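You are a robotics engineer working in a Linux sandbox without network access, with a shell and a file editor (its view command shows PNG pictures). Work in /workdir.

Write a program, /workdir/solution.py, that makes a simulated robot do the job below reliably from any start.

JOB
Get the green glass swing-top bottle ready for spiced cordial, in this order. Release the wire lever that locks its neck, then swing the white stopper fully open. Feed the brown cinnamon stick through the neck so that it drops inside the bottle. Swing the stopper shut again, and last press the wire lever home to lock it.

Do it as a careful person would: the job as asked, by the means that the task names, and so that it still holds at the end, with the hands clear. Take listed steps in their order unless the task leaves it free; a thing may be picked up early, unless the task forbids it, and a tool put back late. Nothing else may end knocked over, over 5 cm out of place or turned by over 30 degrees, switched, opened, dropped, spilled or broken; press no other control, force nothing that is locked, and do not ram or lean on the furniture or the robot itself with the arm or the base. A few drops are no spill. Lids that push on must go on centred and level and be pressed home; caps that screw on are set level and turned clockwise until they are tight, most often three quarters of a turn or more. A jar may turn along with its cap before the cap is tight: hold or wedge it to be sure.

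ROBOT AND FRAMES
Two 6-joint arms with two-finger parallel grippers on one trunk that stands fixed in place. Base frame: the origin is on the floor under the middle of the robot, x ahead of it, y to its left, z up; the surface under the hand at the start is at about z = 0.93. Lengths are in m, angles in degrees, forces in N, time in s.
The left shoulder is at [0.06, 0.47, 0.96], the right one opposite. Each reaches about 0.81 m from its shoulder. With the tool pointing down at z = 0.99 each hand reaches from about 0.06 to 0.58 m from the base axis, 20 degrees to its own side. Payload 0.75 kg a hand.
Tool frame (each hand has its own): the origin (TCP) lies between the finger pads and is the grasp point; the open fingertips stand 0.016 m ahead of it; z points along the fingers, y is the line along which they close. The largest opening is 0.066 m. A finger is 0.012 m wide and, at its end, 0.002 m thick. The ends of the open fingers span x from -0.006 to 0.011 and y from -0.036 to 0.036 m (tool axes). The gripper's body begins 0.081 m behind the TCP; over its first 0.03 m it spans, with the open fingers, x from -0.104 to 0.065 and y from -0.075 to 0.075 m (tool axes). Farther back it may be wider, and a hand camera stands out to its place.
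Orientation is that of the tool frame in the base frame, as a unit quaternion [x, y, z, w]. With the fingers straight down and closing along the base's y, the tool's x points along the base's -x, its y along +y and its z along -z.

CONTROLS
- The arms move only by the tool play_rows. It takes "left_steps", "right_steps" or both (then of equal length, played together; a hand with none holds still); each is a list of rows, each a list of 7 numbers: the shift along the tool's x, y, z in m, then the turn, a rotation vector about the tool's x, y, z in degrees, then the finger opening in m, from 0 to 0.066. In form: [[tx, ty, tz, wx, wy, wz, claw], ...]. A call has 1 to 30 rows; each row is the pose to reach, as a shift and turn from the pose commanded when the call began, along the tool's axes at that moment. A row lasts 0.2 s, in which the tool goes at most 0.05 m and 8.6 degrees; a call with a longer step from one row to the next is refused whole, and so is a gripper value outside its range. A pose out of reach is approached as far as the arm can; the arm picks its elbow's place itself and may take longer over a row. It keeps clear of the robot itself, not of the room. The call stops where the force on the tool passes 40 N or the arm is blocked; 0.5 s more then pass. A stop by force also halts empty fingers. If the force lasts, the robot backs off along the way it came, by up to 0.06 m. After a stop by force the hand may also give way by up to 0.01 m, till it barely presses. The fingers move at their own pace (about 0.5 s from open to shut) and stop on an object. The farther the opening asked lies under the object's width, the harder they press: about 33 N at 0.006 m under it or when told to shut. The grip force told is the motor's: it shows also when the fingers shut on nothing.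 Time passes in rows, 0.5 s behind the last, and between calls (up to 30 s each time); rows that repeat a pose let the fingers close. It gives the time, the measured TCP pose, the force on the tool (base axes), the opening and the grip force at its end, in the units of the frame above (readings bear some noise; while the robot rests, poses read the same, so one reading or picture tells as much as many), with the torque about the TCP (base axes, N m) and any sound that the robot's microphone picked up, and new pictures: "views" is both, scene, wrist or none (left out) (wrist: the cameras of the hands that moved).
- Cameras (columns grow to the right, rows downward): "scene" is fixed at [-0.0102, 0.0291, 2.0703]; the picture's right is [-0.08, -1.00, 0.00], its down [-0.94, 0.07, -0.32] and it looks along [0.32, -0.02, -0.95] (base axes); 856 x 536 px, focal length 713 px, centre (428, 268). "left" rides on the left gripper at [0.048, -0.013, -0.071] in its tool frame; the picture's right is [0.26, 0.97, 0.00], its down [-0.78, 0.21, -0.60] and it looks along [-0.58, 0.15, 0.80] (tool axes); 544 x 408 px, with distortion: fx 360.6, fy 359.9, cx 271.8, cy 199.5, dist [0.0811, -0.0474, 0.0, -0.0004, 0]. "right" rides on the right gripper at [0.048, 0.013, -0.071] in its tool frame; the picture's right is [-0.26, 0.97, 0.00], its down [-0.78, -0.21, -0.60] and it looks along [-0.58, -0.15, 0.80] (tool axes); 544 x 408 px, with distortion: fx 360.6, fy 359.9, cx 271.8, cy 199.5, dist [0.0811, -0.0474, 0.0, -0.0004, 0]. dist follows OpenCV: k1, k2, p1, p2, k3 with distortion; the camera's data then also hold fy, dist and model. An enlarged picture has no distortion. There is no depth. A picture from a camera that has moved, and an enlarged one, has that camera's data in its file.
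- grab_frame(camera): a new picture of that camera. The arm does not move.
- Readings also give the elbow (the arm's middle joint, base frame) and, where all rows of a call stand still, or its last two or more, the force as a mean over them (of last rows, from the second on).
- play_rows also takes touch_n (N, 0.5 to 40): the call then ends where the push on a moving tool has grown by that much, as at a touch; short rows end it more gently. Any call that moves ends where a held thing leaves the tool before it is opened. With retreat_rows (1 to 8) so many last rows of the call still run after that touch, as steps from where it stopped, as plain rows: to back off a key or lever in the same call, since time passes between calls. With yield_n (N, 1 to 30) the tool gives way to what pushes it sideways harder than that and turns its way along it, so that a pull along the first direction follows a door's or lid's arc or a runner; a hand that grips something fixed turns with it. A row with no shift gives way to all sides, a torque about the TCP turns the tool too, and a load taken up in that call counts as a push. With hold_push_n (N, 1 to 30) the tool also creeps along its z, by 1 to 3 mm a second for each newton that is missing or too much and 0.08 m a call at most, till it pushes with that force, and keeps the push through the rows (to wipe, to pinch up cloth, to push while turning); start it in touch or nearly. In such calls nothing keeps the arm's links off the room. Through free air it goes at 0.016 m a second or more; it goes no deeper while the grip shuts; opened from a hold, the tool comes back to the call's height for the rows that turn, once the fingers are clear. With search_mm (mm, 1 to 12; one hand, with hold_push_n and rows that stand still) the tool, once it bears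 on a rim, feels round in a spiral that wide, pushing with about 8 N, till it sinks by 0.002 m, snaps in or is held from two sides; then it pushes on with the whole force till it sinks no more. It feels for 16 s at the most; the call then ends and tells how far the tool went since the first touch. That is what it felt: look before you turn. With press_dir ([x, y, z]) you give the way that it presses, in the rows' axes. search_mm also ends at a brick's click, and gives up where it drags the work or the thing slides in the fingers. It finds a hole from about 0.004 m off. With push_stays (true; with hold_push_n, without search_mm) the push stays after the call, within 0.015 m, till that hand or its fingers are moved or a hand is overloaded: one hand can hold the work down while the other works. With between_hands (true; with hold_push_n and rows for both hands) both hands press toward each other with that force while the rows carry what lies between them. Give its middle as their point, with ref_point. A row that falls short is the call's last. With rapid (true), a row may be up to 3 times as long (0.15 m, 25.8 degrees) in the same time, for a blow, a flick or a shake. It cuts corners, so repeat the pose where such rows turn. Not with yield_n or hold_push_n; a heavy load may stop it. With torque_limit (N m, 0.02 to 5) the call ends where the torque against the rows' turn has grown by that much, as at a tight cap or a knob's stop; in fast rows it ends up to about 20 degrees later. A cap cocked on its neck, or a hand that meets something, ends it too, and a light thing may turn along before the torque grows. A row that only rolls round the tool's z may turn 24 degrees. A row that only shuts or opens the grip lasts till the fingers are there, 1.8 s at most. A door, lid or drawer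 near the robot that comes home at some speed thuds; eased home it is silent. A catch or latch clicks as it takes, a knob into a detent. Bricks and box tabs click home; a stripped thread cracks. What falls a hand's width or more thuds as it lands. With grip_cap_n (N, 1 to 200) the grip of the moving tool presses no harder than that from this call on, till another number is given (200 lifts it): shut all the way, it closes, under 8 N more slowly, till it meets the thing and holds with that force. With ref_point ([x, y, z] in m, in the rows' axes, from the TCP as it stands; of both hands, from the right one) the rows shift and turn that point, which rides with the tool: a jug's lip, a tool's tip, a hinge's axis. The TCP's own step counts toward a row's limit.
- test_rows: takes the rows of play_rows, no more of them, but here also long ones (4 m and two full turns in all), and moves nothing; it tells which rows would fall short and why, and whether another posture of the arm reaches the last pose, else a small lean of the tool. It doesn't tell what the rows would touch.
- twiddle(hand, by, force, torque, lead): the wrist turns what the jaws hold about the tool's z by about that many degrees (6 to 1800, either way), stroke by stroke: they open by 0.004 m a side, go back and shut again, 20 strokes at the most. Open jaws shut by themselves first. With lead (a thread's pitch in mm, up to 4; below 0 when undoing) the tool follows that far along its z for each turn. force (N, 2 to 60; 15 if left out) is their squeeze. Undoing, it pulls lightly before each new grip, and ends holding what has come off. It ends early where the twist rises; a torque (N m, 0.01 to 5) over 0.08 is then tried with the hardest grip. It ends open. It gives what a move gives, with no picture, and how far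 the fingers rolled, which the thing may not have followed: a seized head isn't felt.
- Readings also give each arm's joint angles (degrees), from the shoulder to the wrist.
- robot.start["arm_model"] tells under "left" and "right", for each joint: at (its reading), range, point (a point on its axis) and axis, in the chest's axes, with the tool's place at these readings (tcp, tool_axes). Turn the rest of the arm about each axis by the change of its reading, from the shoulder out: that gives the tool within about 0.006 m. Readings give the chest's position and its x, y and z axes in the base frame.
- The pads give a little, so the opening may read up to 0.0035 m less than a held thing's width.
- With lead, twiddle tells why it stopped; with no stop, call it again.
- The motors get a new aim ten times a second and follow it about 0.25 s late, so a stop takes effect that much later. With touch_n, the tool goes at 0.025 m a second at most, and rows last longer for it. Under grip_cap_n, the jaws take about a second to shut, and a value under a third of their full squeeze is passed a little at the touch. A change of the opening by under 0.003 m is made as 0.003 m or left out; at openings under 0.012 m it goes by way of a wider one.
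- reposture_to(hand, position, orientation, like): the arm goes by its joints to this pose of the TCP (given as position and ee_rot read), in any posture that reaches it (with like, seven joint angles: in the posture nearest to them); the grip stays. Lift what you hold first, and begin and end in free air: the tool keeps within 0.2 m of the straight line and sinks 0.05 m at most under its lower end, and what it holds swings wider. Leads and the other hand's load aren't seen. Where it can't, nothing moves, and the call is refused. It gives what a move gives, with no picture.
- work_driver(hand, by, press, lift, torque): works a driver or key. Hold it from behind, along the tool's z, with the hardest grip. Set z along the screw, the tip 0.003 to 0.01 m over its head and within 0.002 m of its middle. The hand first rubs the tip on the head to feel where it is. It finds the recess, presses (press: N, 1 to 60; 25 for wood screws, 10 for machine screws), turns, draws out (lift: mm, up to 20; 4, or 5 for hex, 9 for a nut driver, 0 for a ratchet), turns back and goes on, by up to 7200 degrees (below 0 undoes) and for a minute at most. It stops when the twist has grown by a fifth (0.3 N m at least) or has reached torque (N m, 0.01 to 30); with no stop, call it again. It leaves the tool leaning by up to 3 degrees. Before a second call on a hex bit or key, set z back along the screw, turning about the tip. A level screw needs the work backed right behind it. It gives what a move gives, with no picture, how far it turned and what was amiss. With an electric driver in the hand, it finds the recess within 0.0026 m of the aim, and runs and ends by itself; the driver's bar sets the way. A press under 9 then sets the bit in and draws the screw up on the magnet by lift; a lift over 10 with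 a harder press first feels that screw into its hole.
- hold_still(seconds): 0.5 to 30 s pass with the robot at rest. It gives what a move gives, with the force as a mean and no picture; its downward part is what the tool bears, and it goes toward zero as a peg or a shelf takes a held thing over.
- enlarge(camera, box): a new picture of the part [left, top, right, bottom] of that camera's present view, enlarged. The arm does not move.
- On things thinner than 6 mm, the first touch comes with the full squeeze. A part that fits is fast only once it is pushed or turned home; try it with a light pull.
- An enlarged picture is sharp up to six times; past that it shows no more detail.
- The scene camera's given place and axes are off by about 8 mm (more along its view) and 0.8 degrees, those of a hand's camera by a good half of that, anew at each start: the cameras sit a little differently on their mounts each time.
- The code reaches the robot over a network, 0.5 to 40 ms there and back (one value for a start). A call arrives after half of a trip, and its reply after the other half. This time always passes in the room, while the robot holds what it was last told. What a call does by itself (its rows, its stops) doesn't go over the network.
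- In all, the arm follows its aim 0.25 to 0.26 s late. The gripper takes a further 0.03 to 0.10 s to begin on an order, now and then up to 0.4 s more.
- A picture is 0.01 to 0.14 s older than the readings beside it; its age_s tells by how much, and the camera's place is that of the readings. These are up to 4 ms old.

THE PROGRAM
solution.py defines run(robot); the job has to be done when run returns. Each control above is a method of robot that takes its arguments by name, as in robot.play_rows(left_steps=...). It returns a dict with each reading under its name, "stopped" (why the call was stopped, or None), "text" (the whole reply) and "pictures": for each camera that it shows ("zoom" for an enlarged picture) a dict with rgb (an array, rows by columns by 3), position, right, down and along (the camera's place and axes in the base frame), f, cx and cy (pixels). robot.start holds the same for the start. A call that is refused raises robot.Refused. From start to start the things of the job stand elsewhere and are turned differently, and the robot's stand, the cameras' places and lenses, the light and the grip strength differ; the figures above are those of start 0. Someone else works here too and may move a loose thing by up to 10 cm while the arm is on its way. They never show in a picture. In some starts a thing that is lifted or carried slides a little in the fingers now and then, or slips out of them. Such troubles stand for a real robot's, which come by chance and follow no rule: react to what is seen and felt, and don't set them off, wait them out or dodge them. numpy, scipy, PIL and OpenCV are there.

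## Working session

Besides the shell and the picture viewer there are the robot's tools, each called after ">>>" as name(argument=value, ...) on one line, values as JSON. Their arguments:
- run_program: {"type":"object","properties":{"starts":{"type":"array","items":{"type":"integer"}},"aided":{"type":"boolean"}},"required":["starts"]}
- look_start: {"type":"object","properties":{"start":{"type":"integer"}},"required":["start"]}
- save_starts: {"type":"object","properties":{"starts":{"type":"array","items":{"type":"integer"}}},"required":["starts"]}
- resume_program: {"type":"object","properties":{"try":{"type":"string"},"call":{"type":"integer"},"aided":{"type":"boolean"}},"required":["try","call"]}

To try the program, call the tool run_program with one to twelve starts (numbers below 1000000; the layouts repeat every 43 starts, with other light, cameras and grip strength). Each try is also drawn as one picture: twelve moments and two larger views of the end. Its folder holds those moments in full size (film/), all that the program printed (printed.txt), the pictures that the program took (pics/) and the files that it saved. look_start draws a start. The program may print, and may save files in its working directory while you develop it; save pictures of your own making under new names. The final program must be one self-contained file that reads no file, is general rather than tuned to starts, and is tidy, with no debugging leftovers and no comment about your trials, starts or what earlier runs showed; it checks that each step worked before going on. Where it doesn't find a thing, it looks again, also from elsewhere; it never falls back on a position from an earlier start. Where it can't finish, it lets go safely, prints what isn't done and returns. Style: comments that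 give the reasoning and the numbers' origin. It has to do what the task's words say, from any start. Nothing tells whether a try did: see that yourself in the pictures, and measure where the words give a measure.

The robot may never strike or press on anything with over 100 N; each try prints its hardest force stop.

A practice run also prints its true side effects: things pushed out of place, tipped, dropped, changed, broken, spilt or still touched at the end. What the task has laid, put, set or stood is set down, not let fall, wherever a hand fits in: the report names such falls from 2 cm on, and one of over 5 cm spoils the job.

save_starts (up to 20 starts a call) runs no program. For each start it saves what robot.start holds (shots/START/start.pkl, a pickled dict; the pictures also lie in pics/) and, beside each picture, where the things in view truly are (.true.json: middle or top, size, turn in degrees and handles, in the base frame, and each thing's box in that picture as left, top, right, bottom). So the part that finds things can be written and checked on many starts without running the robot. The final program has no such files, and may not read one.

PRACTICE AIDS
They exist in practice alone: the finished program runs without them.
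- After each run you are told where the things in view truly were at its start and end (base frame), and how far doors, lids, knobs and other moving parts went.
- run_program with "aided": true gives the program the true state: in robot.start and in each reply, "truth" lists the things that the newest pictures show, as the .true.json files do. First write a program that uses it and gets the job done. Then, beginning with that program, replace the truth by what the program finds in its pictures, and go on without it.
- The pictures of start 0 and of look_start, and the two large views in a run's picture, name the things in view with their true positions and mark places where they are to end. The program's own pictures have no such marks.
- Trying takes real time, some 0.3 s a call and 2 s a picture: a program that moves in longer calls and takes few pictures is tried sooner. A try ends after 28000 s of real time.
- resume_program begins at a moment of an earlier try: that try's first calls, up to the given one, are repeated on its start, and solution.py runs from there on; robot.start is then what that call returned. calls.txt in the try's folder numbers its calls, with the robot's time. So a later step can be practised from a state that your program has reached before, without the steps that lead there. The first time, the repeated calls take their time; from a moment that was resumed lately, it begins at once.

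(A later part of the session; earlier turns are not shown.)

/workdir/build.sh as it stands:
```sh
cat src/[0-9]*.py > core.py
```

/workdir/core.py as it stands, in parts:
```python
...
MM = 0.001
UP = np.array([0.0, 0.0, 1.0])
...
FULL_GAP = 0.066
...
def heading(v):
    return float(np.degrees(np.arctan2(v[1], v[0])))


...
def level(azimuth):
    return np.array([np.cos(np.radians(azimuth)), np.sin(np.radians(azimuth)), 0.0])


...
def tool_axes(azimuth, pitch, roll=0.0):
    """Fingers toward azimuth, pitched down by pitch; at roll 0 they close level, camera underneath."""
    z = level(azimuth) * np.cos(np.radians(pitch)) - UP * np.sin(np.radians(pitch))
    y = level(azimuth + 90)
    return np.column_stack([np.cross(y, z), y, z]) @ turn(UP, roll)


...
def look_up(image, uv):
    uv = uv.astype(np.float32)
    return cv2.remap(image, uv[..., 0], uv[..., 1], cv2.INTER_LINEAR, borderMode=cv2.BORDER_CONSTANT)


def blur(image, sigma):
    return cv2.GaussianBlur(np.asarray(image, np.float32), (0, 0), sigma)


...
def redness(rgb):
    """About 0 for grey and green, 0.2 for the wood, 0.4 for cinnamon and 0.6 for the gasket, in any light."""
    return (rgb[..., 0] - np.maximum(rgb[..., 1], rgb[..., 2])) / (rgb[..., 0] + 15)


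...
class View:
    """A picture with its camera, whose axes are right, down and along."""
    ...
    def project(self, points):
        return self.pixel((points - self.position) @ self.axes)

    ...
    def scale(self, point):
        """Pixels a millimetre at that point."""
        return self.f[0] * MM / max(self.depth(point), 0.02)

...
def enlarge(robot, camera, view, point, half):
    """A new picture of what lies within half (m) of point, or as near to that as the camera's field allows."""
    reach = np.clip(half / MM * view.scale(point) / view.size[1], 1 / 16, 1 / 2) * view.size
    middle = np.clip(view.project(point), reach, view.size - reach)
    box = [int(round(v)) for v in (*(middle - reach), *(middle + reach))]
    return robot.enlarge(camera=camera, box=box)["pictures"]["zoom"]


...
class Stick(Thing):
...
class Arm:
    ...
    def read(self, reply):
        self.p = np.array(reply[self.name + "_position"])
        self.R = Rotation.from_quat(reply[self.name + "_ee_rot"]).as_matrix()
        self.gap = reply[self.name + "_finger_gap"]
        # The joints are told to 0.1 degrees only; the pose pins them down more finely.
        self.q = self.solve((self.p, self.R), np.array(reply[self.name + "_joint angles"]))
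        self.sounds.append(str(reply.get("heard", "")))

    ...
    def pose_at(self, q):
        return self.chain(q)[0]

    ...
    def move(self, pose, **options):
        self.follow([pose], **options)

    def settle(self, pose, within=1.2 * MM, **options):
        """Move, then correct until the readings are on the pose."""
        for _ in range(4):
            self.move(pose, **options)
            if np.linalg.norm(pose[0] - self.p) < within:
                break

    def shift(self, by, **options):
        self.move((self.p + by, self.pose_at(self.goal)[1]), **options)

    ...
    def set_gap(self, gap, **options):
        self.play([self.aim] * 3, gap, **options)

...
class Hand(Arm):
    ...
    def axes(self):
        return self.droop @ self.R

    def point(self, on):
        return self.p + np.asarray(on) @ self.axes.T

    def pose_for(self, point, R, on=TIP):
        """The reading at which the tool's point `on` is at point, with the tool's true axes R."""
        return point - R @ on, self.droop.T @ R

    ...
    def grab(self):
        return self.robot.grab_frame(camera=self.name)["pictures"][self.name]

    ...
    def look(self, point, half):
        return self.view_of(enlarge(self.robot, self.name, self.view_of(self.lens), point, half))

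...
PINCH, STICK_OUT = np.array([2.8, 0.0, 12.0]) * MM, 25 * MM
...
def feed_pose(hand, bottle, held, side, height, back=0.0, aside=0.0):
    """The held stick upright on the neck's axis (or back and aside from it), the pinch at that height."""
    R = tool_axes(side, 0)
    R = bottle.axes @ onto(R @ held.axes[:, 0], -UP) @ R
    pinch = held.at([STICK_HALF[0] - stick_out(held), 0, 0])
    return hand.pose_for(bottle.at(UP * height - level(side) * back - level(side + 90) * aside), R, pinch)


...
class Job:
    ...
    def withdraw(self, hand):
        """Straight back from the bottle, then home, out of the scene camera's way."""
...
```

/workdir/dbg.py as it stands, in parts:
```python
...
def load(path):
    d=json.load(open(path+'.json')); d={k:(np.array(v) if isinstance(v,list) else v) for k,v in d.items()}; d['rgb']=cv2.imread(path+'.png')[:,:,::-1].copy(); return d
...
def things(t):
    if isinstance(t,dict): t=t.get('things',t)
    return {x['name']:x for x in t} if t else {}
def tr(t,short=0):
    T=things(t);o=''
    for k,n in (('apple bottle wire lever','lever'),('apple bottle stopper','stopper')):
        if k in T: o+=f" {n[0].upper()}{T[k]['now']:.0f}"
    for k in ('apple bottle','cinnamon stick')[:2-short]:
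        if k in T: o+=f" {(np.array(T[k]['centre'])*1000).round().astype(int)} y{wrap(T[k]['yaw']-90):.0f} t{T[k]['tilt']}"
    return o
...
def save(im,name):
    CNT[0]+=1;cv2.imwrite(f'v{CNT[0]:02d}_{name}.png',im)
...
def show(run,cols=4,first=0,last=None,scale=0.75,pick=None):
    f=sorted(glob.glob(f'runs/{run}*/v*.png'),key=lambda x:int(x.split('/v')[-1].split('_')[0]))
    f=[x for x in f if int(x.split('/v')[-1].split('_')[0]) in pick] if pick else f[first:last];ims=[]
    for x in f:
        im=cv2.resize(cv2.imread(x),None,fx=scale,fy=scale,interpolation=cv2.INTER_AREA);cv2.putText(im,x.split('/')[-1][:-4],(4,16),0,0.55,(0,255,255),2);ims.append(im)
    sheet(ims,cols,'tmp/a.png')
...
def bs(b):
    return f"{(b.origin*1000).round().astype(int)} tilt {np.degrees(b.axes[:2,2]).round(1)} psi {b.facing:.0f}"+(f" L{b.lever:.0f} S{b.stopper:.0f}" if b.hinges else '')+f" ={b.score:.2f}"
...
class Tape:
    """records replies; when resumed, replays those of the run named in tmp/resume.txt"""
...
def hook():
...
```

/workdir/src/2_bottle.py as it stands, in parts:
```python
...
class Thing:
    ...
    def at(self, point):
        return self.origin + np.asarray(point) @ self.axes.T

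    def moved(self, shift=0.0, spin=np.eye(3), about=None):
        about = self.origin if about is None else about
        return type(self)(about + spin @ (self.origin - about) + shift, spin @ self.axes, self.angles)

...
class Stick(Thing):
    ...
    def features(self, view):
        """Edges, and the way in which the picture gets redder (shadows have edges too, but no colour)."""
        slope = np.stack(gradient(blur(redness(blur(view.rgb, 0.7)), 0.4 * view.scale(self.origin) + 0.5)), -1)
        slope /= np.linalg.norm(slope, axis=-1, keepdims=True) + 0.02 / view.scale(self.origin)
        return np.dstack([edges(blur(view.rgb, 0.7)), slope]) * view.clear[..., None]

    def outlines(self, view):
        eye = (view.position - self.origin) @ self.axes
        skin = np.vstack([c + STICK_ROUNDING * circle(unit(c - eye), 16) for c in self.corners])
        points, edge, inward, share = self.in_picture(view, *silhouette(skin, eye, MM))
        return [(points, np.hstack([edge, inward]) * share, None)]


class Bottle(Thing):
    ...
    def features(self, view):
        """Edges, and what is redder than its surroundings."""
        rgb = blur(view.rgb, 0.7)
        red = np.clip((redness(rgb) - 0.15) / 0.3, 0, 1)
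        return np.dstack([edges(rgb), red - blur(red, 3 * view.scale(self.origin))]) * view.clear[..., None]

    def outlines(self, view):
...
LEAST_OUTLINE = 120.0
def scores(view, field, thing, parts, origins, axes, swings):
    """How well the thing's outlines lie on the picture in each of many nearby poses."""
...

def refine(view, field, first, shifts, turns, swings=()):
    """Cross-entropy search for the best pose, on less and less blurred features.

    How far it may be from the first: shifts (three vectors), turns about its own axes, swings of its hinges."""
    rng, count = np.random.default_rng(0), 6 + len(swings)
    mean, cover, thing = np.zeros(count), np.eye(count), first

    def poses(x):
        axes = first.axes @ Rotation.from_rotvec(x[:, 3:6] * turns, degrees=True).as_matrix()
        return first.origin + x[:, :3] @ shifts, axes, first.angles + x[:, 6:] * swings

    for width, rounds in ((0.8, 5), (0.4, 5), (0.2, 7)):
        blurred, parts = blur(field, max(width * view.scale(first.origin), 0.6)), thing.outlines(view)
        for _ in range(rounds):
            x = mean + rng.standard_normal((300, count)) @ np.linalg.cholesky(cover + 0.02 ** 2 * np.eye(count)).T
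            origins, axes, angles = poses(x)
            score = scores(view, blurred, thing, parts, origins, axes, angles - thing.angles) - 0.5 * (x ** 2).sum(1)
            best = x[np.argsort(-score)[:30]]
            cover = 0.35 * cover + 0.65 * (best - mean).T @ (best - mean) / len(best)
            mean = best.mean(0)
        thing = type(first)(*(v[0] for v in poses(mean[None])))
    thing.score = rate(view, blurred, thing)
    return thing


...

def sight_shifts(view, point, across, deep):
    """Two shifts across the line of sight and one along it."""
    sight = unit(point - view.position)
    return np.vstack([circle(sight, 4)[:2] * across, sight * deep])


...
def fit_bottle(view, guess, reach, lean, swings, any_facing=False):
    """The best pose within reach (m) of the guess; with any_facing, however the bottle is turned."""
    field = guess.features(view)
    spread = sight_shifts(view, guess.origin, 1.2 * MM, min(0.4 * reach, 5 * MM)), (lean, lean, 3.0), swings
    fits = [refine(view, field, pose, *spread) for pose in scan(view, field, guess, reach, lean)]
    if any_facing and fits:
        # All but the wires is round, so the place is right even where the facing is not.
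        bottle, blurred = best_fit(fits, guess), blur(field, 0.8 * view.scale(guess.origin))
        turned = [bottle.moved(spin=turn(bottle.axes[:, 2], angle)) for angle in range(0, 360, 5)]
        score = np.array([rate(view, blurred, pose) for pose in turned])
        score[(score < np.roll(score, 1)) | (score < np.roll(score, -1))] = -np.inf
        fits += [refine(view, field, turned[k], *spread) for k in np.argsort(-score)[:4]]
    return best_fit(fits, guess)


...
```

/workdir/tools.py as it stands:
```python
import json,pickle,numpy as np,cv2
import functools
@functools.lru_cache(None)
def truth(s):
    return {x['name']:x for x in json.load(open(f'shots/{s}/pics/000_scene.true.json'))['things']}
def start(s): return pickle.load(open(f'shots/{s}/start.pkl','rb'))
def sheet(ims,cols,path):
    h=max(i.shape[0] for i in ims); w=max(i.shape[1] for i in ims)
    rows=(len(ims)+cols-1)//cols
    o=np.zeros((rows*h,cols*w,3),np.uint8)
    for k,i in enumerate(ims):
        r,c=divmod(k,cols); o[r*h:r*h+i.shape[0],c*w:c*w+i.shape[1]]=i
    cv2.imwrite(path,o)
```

```bash
cd /workdir; cat dbg.py; awk -F'[# ]' '$2>=116 && $2<=134' runs/018_start0/moves.txt | head -40; sed -n 1,5p runs/018_start0/moves.txt
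```

```text
from core import *
import core
from tools import *
import pickle,os,glob,sys
np.set_printoptions(precision=4, suppress=True, linewidth=160)
def load(path):
    d=json.load(open(path+'.json')); d={k:(np.array(v) if isinstance(v,list) else v) for k,v in d.items()}; d['rgb']=cv2.imread(path+'.png')[:,:,::-1].copy(); return d
def dots(im,uv,col=(0,255,0)):
    for p in np.reshape(uv,(-1,2)):
        if np.all(np.abs(p)<5000): cv2.circle(im,tuple(np.round(p).astype(int)),1,col,-1)
def things(t):
    if isinstance(t,dict): t=t.get('things',t)
    return {x['name']:x for x in t} if t else {}
def tr(t,short=0):
    T=things(t);o=''
    for k,n in (('apple bottle wire lever','lever'),('apple bottle stopper','stopper')):
        if k in T: o+=f" {n[0].upper()}{T[k]['now']:.0f}"
    for k in ('apple bottle','cinnamon stick')[:2-short]:
        if k in T: o+=f" {(np.array(T[k]['centre'])*1000).round().astype(int)} y{wrap(T[k]['yaw']-90):.0f} t{T[k]['tilt']}"
    return o
CNT=[0];TAPE=[None]
def save(im,name):
    CNT[0]+=1;cv2.imwrite(f'v{CNT[0]:02d}_{name}.png',im)
def scene(robot,c,half=0.06):
    v=View(enlarge(robot,'scene',View(robot.start['pictures']['scene']),c,half));save(cv2.resize(v.rgb[:,:,::-1],(544,340)),'scene');print('scene',tr(robot.last_truth));return v
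def show(run,cols=4,first=0,last=None,scale=0.75,pick=None):
    f=sorted(glob.glob(f'runs/{run}*/v*.png'),key=lambda x:int(x.split('/v')[-1].split('_')[0]))
    f=[x for x in f if int(x.split('/v')[-1].split('_')[0]) in pick] if pick else f[first:last];ims=[]
    for x in f:
        im=cv2.resize(cv2.imread(x),None,fx=scale,fy=scale,interpolation=cv2.INTER_AREA);cv2.putText(im,x.split('/')[-1][:-4],(4,16),0,0.55,(0,255,255),2);ims.append(im)
    sheet(ims,cols,'tmp/a.png')
def draw(view,b):
    im=view.rgb[:,:,::-1].copy()
    if b is not None:
      for (p,w,h),col in zip(b.outlines(view),((255,255,0),(0,255,255),(255,0,255),(255,0,0),(0,255,0))):
        dots(im,view.project(b.at(p)),col)
    return im
def bs(b):
    return f"{(b.origin*1000).round().astype(int)} tilt {np.degrees(b.axes[:2,2]).round(1)} psi {b.facing:.0f}"+(f" L{b.lever:.0f} S{b.stopper:.0f}" if b.hinges else '')+f" ={b.score:.2f}"
def tape(run):
    f=open(glob.glob(f'/workdir/runs/{run}*/tape.pkl')[0],'rb');items=[]
    try:
        while True: items.append(pickle.load(f))
    except EOFError: pass
    return items
class Tape:
    """records replies; when resumed, replays those of the run named in tmp/resume.txt"""
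    def __init__(self,robot):
        self.r=robot;self.Refused=robot.Refused;self.queue=[];self.n=0;self.last_truth=None
        self.start=robot.start;TAPE[0]=self
        self.f=open('tape.pkl','wb')
        if robot.start['time']>0:
            name,call=open('/workdir/tmp/resume.txt').read().split()
            items=tape(name)
            self.start=items[0];self.queue=items[1:int(call)+1]
            self.out=sys.stdout;sys.stdout=open(os.devnull,'w')
        pickle.dump(self.start,self.f);self.f.flush();self.last_truth=self.start.get('truth')
    def __getattr__(self,name):
        def call(**kw):
            if self.queue:
                n,rep=self.queue.pop(0)
                if not self.queue: sys.stdout=self.out;print('-- live from call',self.n+2)
                if n!=name: sys.stdout=self.out;raise SystemExit(f'tape mismatch {n} {name} {self.n}')
            else: rep=getattr(self.r,name)(**kw)
            self.n+=1;pickle.dump((name,rep),self.f);self.f.flush()
            if rep.get('truth'): self.last_truth=rep['truth']
            if rep.get('stopped') or rep.get('heard'): log('STOP' if rep.get('stopped') else 'heard',rep.get('stopped') or '',rep.get('heard') or '')
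            return rep
        return call
def log(*a):
    open('log.txt','a').write(' '.join(str(x) for x in (f'#{TAPE[0].n}',*a))+'\n')
def note(view,n,guess,extra=()):
    T=TAPE[0];t=things(T.last_truth)
    pickle.dump((view,guess,extra,t,n),open(f'look{CNT[0]+1:02d}.pkl','wb'))
    save(cv2.resize(draw(view,n),(544,408 if view.size[0]==544 else 340)),'b' if n.hinges else 's')
    log(f'v{CNT[0]}','d',((n.origin-guess.origin)*1000).round().astype(int),bs(n),'|',tr(T.last_truth,1) if n.hinges else tr({'things':[t['cinnamon stick']]}) if 'cinnamon stick' in t else '')
def hook():
    best=core.best_fit;last={};depth=[0]
    def wrap_fit(name):
        f=getattr(core,name)
        def g(v,b,*a,**k):
            depth[0]+=1
            try: n=f(v,b,*a,**k)
            finally: depth[0]-=1
            if last.get('group') is None: note(v,n,b,(a,k))
            else: last['group'].append((n,v,b,(a,k)))
            return n
        setattr(core,name,g)
    wrap_fit('fit_bottle');wrap_fit('fit_stick')
    def grouped(name,with_refine=False):
        f=getattr(Job,name)
        def g(self,*a,**k):
            last['group']=G=[];r0=core.refine
            if with_refine:
                def r(v,field,first,*b):
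                    n=r0(v,field,first,*b);G.append((n,v,first,b));return n
                core.refine=r
            try: return f(self,*a,**k)
            finally:
                core.refine=r0;last['group']=None
                if G:
                    n,v,b,e=max(G,key=lambda x:x[0].score);note(v,n,b,e)
                if with_refine and self.held: log('   held',(self.held.origin*1000).round(1),self.held.axes[:,0].round(3),'out',round(stick_out(self.held)*1000,1),'gap',self.right.gap)
        setattr(Job,name,g)
    grouped('sight');grouped('sight_held',True)
    follow=Arm.follow
    def logged(h,*a,**k):
        try: follow(h,*a,**k)
        finally: open('moves.txt','a').write(f"#{TAPE[0].n} {h.name[0]} p={h.p} e={((h.p-h.pose_at(h.goal)[0])*1000).round(1)} gap={h.gap} q={h.q.round(0)} sag={h.sag.round(1)} {k}\n")
    Arm.follow=logged
    for n in [n for n in vars(Job) if n[0]!='_' and n not in('sight','let_go','sight_held','sight_stick','overviews','scene_overview','stick_in','approach','withdraw','steady','set_down')]:
        def wrapit(f,n):
            def g(self,*a,**k):
                log(n,*[np.round(x,3) if isinstance(x,(float,np.ndarray)) else getattr(x,'name','') for x in a])
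                try: return f(self,*a,**k)
                except Trouble as e: log('TROUBLE',n,e);raise
            return g
        setattr(Job,n,wrapit(getattr(Job,n),n))
#116 r p=[ 0.4379 -0.132   1.1775] e=[-3.2 -1.9  3.8] gap=0.0087 q=[ 19.  15.   0.  83.  87.  79. -97.] sag=[-0.1  1.1  0.   0.3 -0.6  0.3 -0. ] {}
#117 r p=[ 0.4424 -0.0434  1.1385] e=[-0.   0.5 -0.3] gap=0.0087 q=[ 29.  24.  -0.  77.  90.  68. -99.] sag=[ 0.1  0.8  0.   0.6 -0.6 -0.2  0.1] {}
#119 r p=[ 0.4509 -0.0043  1.1387] e=[ 0.7 -0.   0.1] gap=0.0087 q=[ 33.  28.   0.  70.  88.  62. -93.] sag=[-0.   1.   0.   0.6 -0.3 -0.1 -0.2] {}
#122 r p=[0.43   0.0355 1.1833] e=[-0.1 -0.2  0. ] gap=0.0087 q=[ 38.  29.  -0.  58.  79.  58. -78.] sag=[-0.   1.1  0.   0.4 -0.3  0.1 -0.1] {'step': 0.012}
#123 r p=[0.4301 0.0359 1.1802] e=[-0.   0.2  2.9] gap=0.0087 q=[ 38.  29.  -0.  59.  79.  58. -78.] sag=[-0.1  1.2  0.  -0.3 -0.7  0.4  0.5] {}
#124 r p=[0.4316 0.0362 1.1713] e=[ 1.5  0.5 -6. ] gap=0.0087 q=[ 38.  29.   0.  60.  80.  57. -80.] sag=[-0.1  1.4  0.   0.2 -0.3  0.2  0. ] {}
#125 r p=[0.4303 0.0369 1.172 ] e=[ 0.2  1.2 -5.3] gap=0.0087 q=[ 39.  29.  -0.  60.  80.  57. -79.] sag=[ 0.   1.5  0.   0.6 -0.3  0.   0.1] {}
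#126 r p=[0.4298 0.0359 1.1791] e=[-0.3  0.2  1.8] gap=0.0087 q=[ 38.  29.   0.  59.  80.  58. -79.] sag=[ 0.   1.7  0.   0.1 -0.5  0.3  0. ] {}
#129 r p=[0.4281 0.0332 1.1664] e=[ 1.2 -1.9  9.6] gap=0.0087 q=[ 39.  26.   0.  67.  85.  54. -86.] sag=[ 0.   1.7  0.   0.1 -0.5  0.3  0. ] {'step': 0.003, 'free': False}
#132 r p=[ 0.4295 -0.0055  1.178 ] e=[ 1.   0.2 -3.4] gap=0.0197 q=[ 35.  21.   0.  72.  84.  58. -86.] sag=[ 0.   1.6  0.   0.8  0.  -0.2 -0.4] {'step': 0.01}
#5 l p=[0.2941 0.386  1.0536] e=[-1.2  1.6  3.2] gap=0.066 q=[ 20. -21.  -0. 113.  -0.  88.   0.] sag=[-0.   0.2 -0.  -0.1 -0.2  0.2  0.4] {}
#7 l p=[0.2979 0.0585 1.0923] e=[ 0.4 -0.1 -4.1] gap=0.066 q=[ 60.  -6.   0. 130.   1. -34.  -0.] sag=[ 0.1  0.7  0.   0.2  0.5  0.1 -0.3] {}
#8 l p=[0.2978 0.0584 1.0939] e=[ 0.3 -0.2 -2.4] gap=0.066 q=[ 60.  -6.   0. 130.   0. -34.  -0.] sag=[ 0.1  0.9  0.   0.3  0.7 -0.1 -0.6] {}
#10 l p=[0.2867 0.053  1.0975] e=[-0.   0.2 -4.4] gap=0.066 q=[ 62.  -7.   0. 130.   4. -31.  -4.] sag=[-0.2  1.2  0.   0.5 -0.1 -0.2  0.2] {'step': 0.012}
#11 l p=[0.3326 0.0342 1.0969] e=[-1.4 -0.   1.5] gap=0.066 q=[ 43.   6.  -0. 115. -62. -49.  49.] sag=[ 0.   0.9 -0.   0.7  0.2  0.1 -0.4] {'swing': 6}
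```

```bash
cd /workdir; python -c "
from dbg import *
show('018',3,pick=[27,28,29,30,31,33,34,35,32],scale=0.9)"; cat runs/018_start0/printed.txt; cat runs/018_start0/calls.txt | sed -n 125,136p; ls runs/018_start0/film
```

```text
scene  L60 S130 [ 428   48 1033] y-26 t0 [ 75  54 837] y80 t0
scene  L59 S130 [ 428   48 1033] y-26 t0 [ 75  54 837] y80 t0
Done.
125 187.4 s play_rows
126 188.3 s play_rows
127 188.4 s enlarge
128 188.5 s enlarge
129 190.8 s play_rows
130 190.8 s enlarge
131 192.3 s play_rows
132 194.1 s play_rows
133 195.4 s play_rows
134 195.4 s enlarge
135 198.4 s play_rows
136 198.4 s grab_frame
00_0s.png
01_15s.png
02_31s.png
03_55s.png
04_79s.png
05_105s.png
06_133s.png
07_162s.png
08_204s.png
09_258s.png
10_303s.png
11_362s.png
```

View /workdir/tmp/a.png

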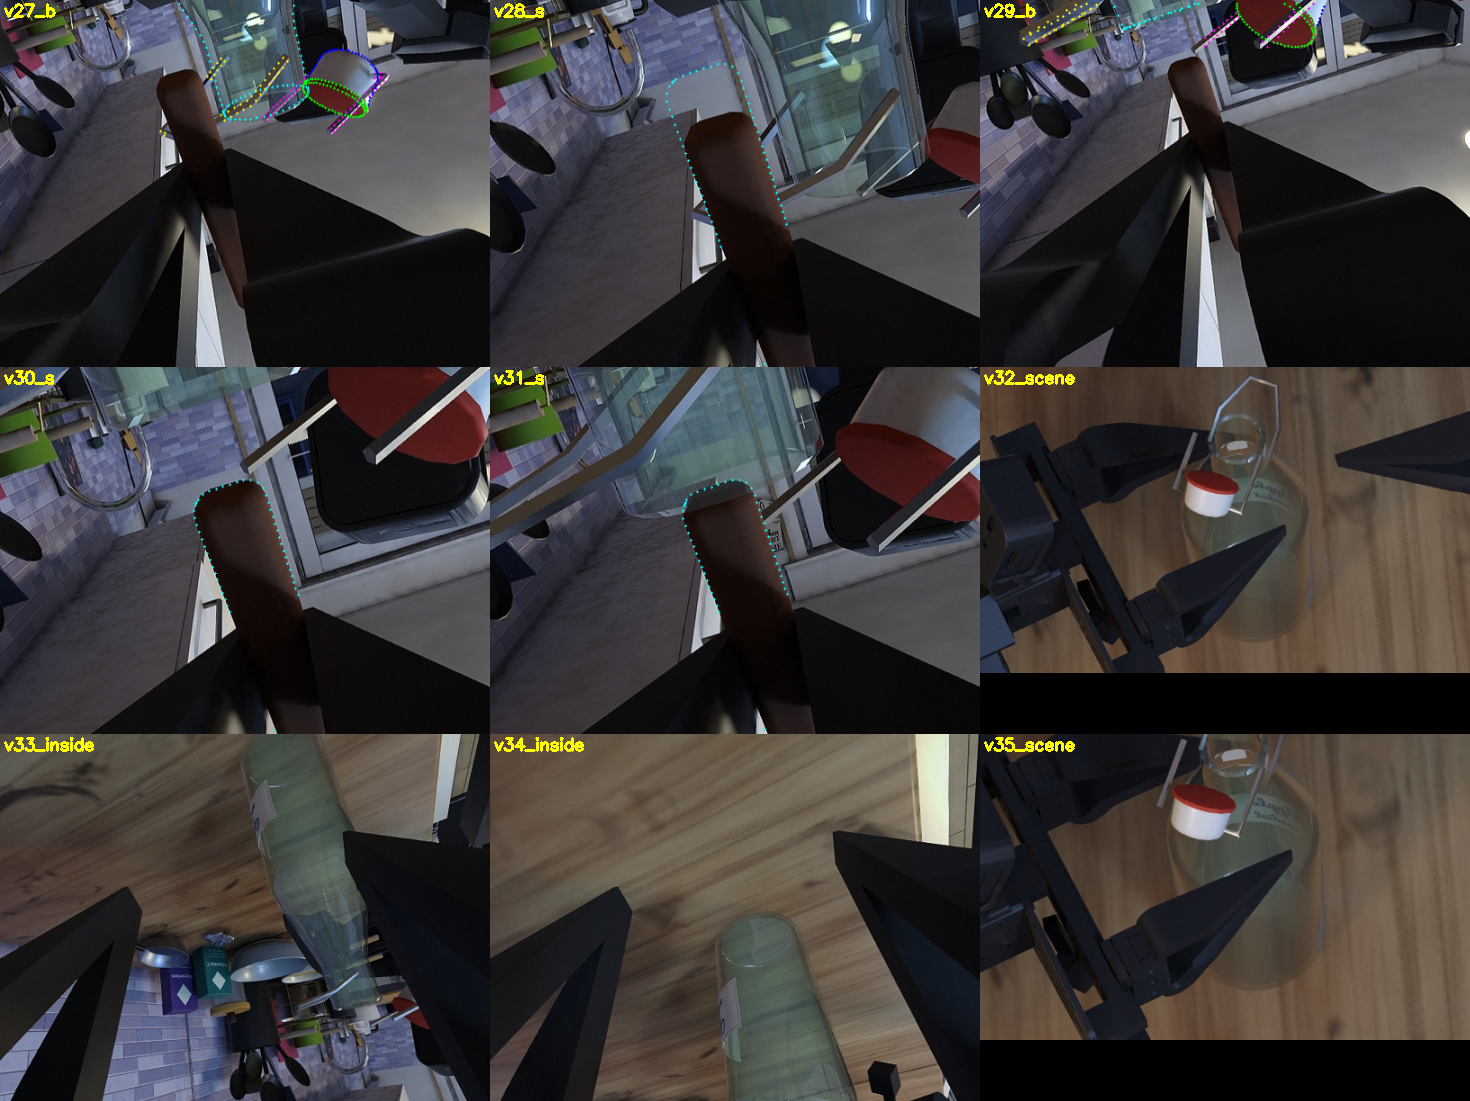

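```bash
cd /workdir
echo "018_start0 128" > tmp/resume.txt
cat > solution.py <<'E'
import sys
sys.path.insert(0,'/workdir')
from dbg import *
def run(robot):
    robot=Tape(robot);hook()
    sh=Job.sight_held;n=[0]
    def both(J,tag):
        R=J.right;b=R.bottle
        v=View(enlarge(robot,'scene',J.scene,b.origin+UP*0.01,0.06));save(v.rgb[:,:,::-1].copy(),'scene');print(tag,tr(robot.last_truth))
        w=R.look(R.point(PINCH+J.held.axes[:,0]*0.018),0.04) if J.held else None
        pickle.dump((v,w,R.p,R.axes,R.gap,b,J.held,things(robot.last_truth)),open(f'both_{tag}.pkl','wb'))
        if w is not None: save(w.rgb[:,:,::-1].copy(),'right')
        save(J.left.grab()['rgb'][:,:,::-1].copy(),'left')
    def held(J):
        sh(J);n[0]+=1
        if n[0]==3:
            R=J.right;b=R.bottle
            both(J,'hover')
            J.held=Stick(np.array([-8.2,-0.5,12])*MM,np.eye(3))
            R.settle(feed_pose(R,b,J.held,125,0.036),1*MM);both(J,'hover2')
            for h in (0.028,0.02,0.012,0.008):
                R.move(feed_pose(R,b,J.held,125,h),step=0.003,free=False);print(h,R.p-R.pose_at(R.goal)[0])
            both(J,'in')
            R.set_gap(0.02);J.held=None;print(R.sounds[-3:]);both(J,'rel')
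            R.shift(UP*0.015-R.axes[:,2]*0.04,step=0.01);R.set_gap(FULL_GAP)
            save(R.grab()['rgb'][:,:,::-1],'inside')
            A=tool_axes(heading(R.R[:,2])-20,55)
            R.move(R.pose_for(b.origin-UP*0.04-level(heading(R.R[:,2]))*0.12,A));save(R.grab()['rgb'][:,:,::-1],'inside')
            A=tool_axes(heading(R.R[:,2]),75)
            R.move(R.pose_for(b.origin-UP*0.12-level(heading(R.R[:,2]))*0.13,A));save(R.grab()['rgb'][:,:,::-1],'inside')
            J.withdraw(R);v=View(enlarge(robot,'scene',J.scene,b.origin-UP*0.15,0.07));save(v.rgb[:,:,::-1].copy(),'scene');print(tr(robot.last_truth))
            raise Done()
    class Done(Exception):pass
    Job.sight_held=held
    try: core.run(robot)
    except Done: pass
E
```

```text
(no output)
```

>>> resume_program(try="018_start0", call=128, aided=true)

```text
start 0: the program ran to its end; ended at 231 s after 30 calls; force stops 0; side effects: swing bottle was pushed out of place; swing bottle is still touched; picture: runs/019_start0/film.png
truly, at the start (base frame, m): apple bottle wire lever middle [0.337, -0.028, 1.107], turned to -0.0 degrees (shut 0.0, open 60.0); apple bottle stopper middle [0.354, -0.032, 1.142], turned to -0.0 degrees (shut 0.0, open 130.0); cinnamon stick middle [0.425, -0.225, 0.934], turned 40.0 degrees; apple bottle middle [0.353, -0.032, 1.032], turned -103.0 degrees; coffee mill crank middle [0.66, -0.506, 1.119], turned to -0.0 degrees (shut 0.0, open 360.0); pistachio middle [0.603, 0.485, 0.942], turned -120.0 degrees; pistachio middle [0.603, 0.509, 0.942], turned -100.0 degrees; pistachio middle [0.613, 0.497, 0.941], turned -86.0 degrees; pistachio middle [0.619, 0.474, 0.942], turned -68.0 degrees; pistachio middle [0.617, 0.527, 0.942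], turned 174.0 degrees; pistachio middle [0.626, 0.484, 0.941], turned -33.0 degrees; grey bowl middle [0.635, 0.497, 0.962], turned 0.0 degrees; pistachio middle [0.624, 0.516, 0.941], turned -148.0 degrees; pistachio middle [0.634, 0.469, 0.942], turned 30.0 degrees; pistachio middle [0.636, 0.497, 0.941], turned 92.0 degrees; pistachio middle [0.635, 0.531, 0.943], turned 116.0 degrees
truly, at the end (base frame, m): apple bottle wire lever middle [0.445, 0.039, 1.128], turned to 59.2 degrees (shut 0.0, open 60.0); apple bottle stopper middle [0.397, 0.062, 1.142], turned to 130.0 degrees (shut 0.0, open 130.0); cinnamon stick middle [0.426, 0.048, 0.969], turned 7.0 degrees; apple bottle middle [0.427, 0.048, 1.033], turned 64.0 degrees; drawer unit top drawer middle [0.469, 0.068, 0.762], slid to 0.0 (shut 0.0, open 0.4); coffee mill crank middle [0.66, -0.506, 1.119], turned to -0.0 degrees (shut 0.0, open 360.0); grounds cup middle [0.636, -0.45, 0.967], turned -90.0 degrees; coffee mill middle [0.66, -0.45, 1.011], turned -90.0 degrees; foil ball middle [0.669, 0.352, 0.941], turned 3.0 degrees; coffee canister middle [0.63, -0.62, 0.97], turned -90.0 degrees; tea strainer middle [0.761, 0.24, 0.94], turned -80.0 degrees; baking cabinet top drawer middle [0.473, -0.594, 0.766], slid to 0.0 (shut 0.0, open 0.4)
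truly, parts that move: apple bottle wire lever turns from 0 (shut) to 60 (open) degrees: -0 at the start, -0 to 60 on the way, 59.2 at the end; apple bottle stopper turns from 0 (shut) to 130 (open) degrees: -0 at the start, -0 to 130 on the way, 130 at the end; coffee mill crank turns from 0 (shut) to 360 (open) degrees: -0 at the start, -0 to -0 on the way, -0 at the end; baking cabinet top drawer slides from 0 (shut) to 400 (open) mm: 0 at the start, 0 to 0 on the way, 0 at the end; drawer unit top drawer slides from 0 (shut) to 400 (open) mm: 0 at the start, 0 to 0 on the way, 0 at the end
-- live from call 129
hover  L59 S130 [ 428   48 1032] y-25 t0 [ 429   46 1185] y-81 t81
hover2  L59 S130 [ 428   48 1032] y-25 t0 [ 427   49 1187] y-83 t89
0.028 [-0.0011 -0.0004  0.0043]
0.02 [-0.0016 -0.0006  0.0053]
0.012 [-0.0018 -0.0008  0.0066]
0.008 [-0.0018 -0.0004  0.0062]
in  L59 S130 [ 428   48 1032] y-25 t0 [ 425   49 1164] y-83 t89
['', '', 'thud']
rel  L59 S130 [ 427   47 1033] y-26 t1 [426  48 969] y-83 t91
 L59 S130 [ 427   48 1033] y-26 t0 [426  48 969] y-83 t90
```

```bash
cd /workdir; python -c "
from dbg import *
show('019',4,first=30,scale=0.7)"; ls runs/019_start0 | grep -E "^v3|^v4|both"
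```

```text
both_hover.pkl
both_hover2.pkl
both_in.pkl
both_rel.pkl
v30_s.png
v31_scene.png
v32_right.png
v33_left.png
v34_scene.png
v35_right.png
v36_left.png
v37_scene.png
v38_right.png
v39_left.png
v40_scene.png
v41_left.png
v42_inside.png
v43_inside.png
v44_inside.png
v45_scene.png
```

View /workdir/tmp/a.png

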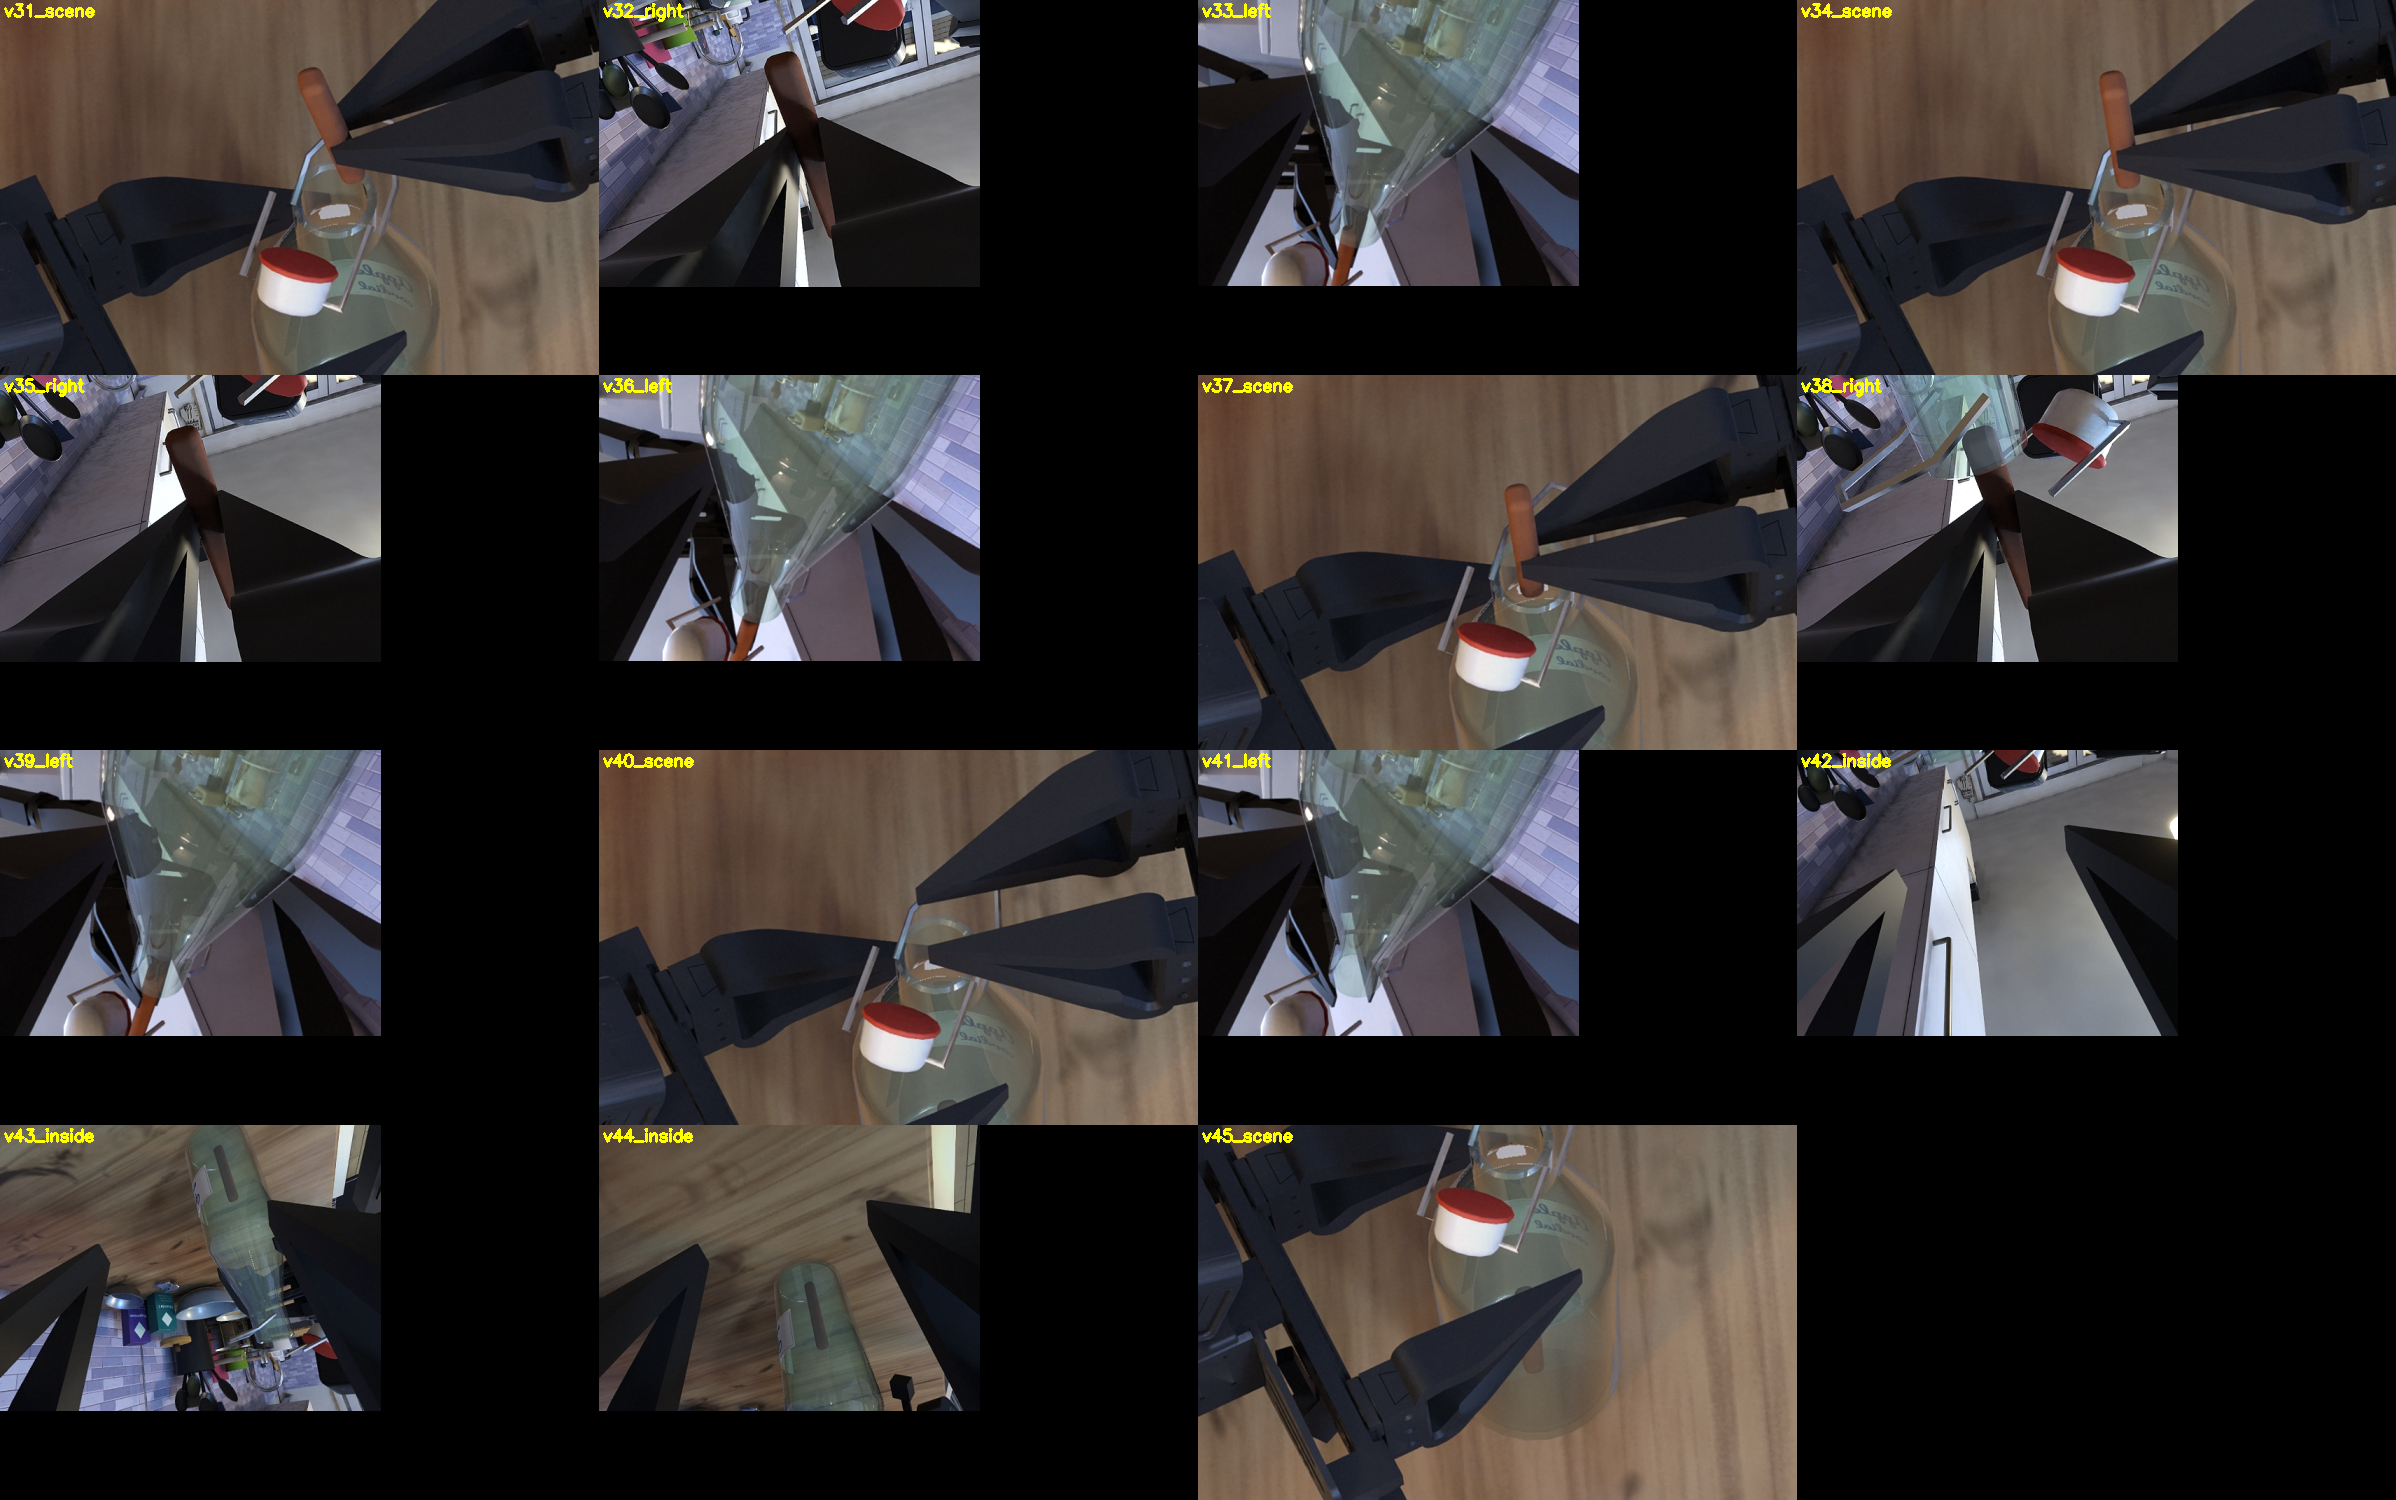

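```bash
cd /workdir; python - <<'E'
import re
s=open('src/2_bottle.py').read()
old=s[s.index('def refine('):s.index('def sight_shifts(')]
new='''def refine(looks, first, shifts, turns, swings=()):
    """Cross-entropy search for the pose that best fits all looks (view, features), less and less blurred.

    How far it may be from the first: shifts (three vectors), turns about its own axes, swings of its hinges."""
    rng, count = np.random.default_rng(0), 6 + len(swings)
    mean, cover, thing = np.zeros(count), np.eye(count), first

    def poses(x):
        axes = first.axes @ Rotation.from_rotvec(x[:, 3:6] * turns, degrees=True).as_matrix()
        return first.origin + x[:, :3] @ shifts, axes, first.angles + x[:, 6:] * swings

    for width, rounds in ((0.8, 5), (0.4, 5), (0.2, 7)):
        blurred = [(view, blur(field, max(width * view.scale(first.origin), 0.6))) for view, field in looks]
        parts = [thing.outlines(view) for view, _ in looks]
        for _ in range(rounds):
            x = mean + rng.standard_normal((300, count)) @ np.linalg.cholesky(cover + 0.02 ** 2 * np.eye(count)).T
            origins, axes, angles = poses(x)
            score = sum(scores(*look, thing, shown, origins, axes, angles - thing.angles) for look, shown in zip(blurred, parts))
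            best = x[np.argsort(0.5 * (x ** 2).sum(1) - score)[:30]]
            cover = 0.35 * cover + 0.65 * (best - mean).T @ (best - mean) / len(best)
            mean = best.mean(0)
        thing = type(first)(*(v[0] for v in poses(mean[None])))
    thing.score = np.mean([rate(*look, thing) for look in blurred])
    return thing


def rate(view, field, thing):
    parts = thing.outlines(view)
    most = sum(np.linalg.norm(wanted[:, :2], axis=1).sum() + np.linalg.norm(wanted[:, 2:], axis=1).sum() for _, wanted, _ in parts)
    return scores(view, field, thing, parts, thing.origin[None], thing.axes[None], np.zeros((1, 2)))[0] / max(most, LEAST_OUTLINE)


'''
s=s.replace(old,new).replace('refine(view, field, pose,','refine([(view, field)], pose,').replace('refine(view, field, turned[k]','refine([(view, field)], turned[k]')
open('src/2_bottle.py','w').write(s)
E
sh build.sh
cat > t4.py <<'E'
from dbg import *
import time
v,g,e,t,n=pickle.load(open('runs/018_start0/look28.pkl','rb'))
f=g.features(v)
print(bs(g),bs(n))
for d in range(-12,13,2):
    th=n.moved(n.axes[:,0]*d*MM);P=th.outlines(v);bl=blur(f,0.2*v.scale(g.origin))
    pts,w,_=P[0];uv=v.project(th.at(pts));val=look_up(bl,uv[None])[0]*w
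    print(d,round(rate(v,bl,th),3),len(pts),val[:,:2].sum().round(1),val[:,2:].sum().round(1))
red=redness(blur(v.rgb,0.7));sheet([np.dstack([np.clip(red*500,0,255).astype(np.uint8)]*3),np.dstack([(np.linalg.norm(f[...,:2],axis=2)*255).astype(np.uint8)]*3),np.dstack([f[...,2]*127+127,f[...,3]*127+127,0*red+127]).astype(np.uint8)],3,'tmp/a.png')
E
python t4.py
```

```text
[ 450   10 1140] tilt [  1.2 -57.3] psi 32 =0.00 [ 450   11 1139] tilt [  0.1 -57.2] psi 84 =0.57
-12 0.266 36 11.8 20.2
-10 0.29 40 16.8 18.0
-8 0.351 44 17.1 25.0
-6 0.544 48 23.9 41.3
-4 0.472 52 20.2 36.4
-2 0.472 56 20.5 36.2
0 0.574 60 24.8 44.1
2 0.495 64 24.5 36.3
4 0.498 68 24.5 40.6
6 0.459 72 24.4 39.2
8 0.487 69 24.0 42.9
10 0.507 65 23.7 41.9
12 0.509 65 24.5 41.3
```

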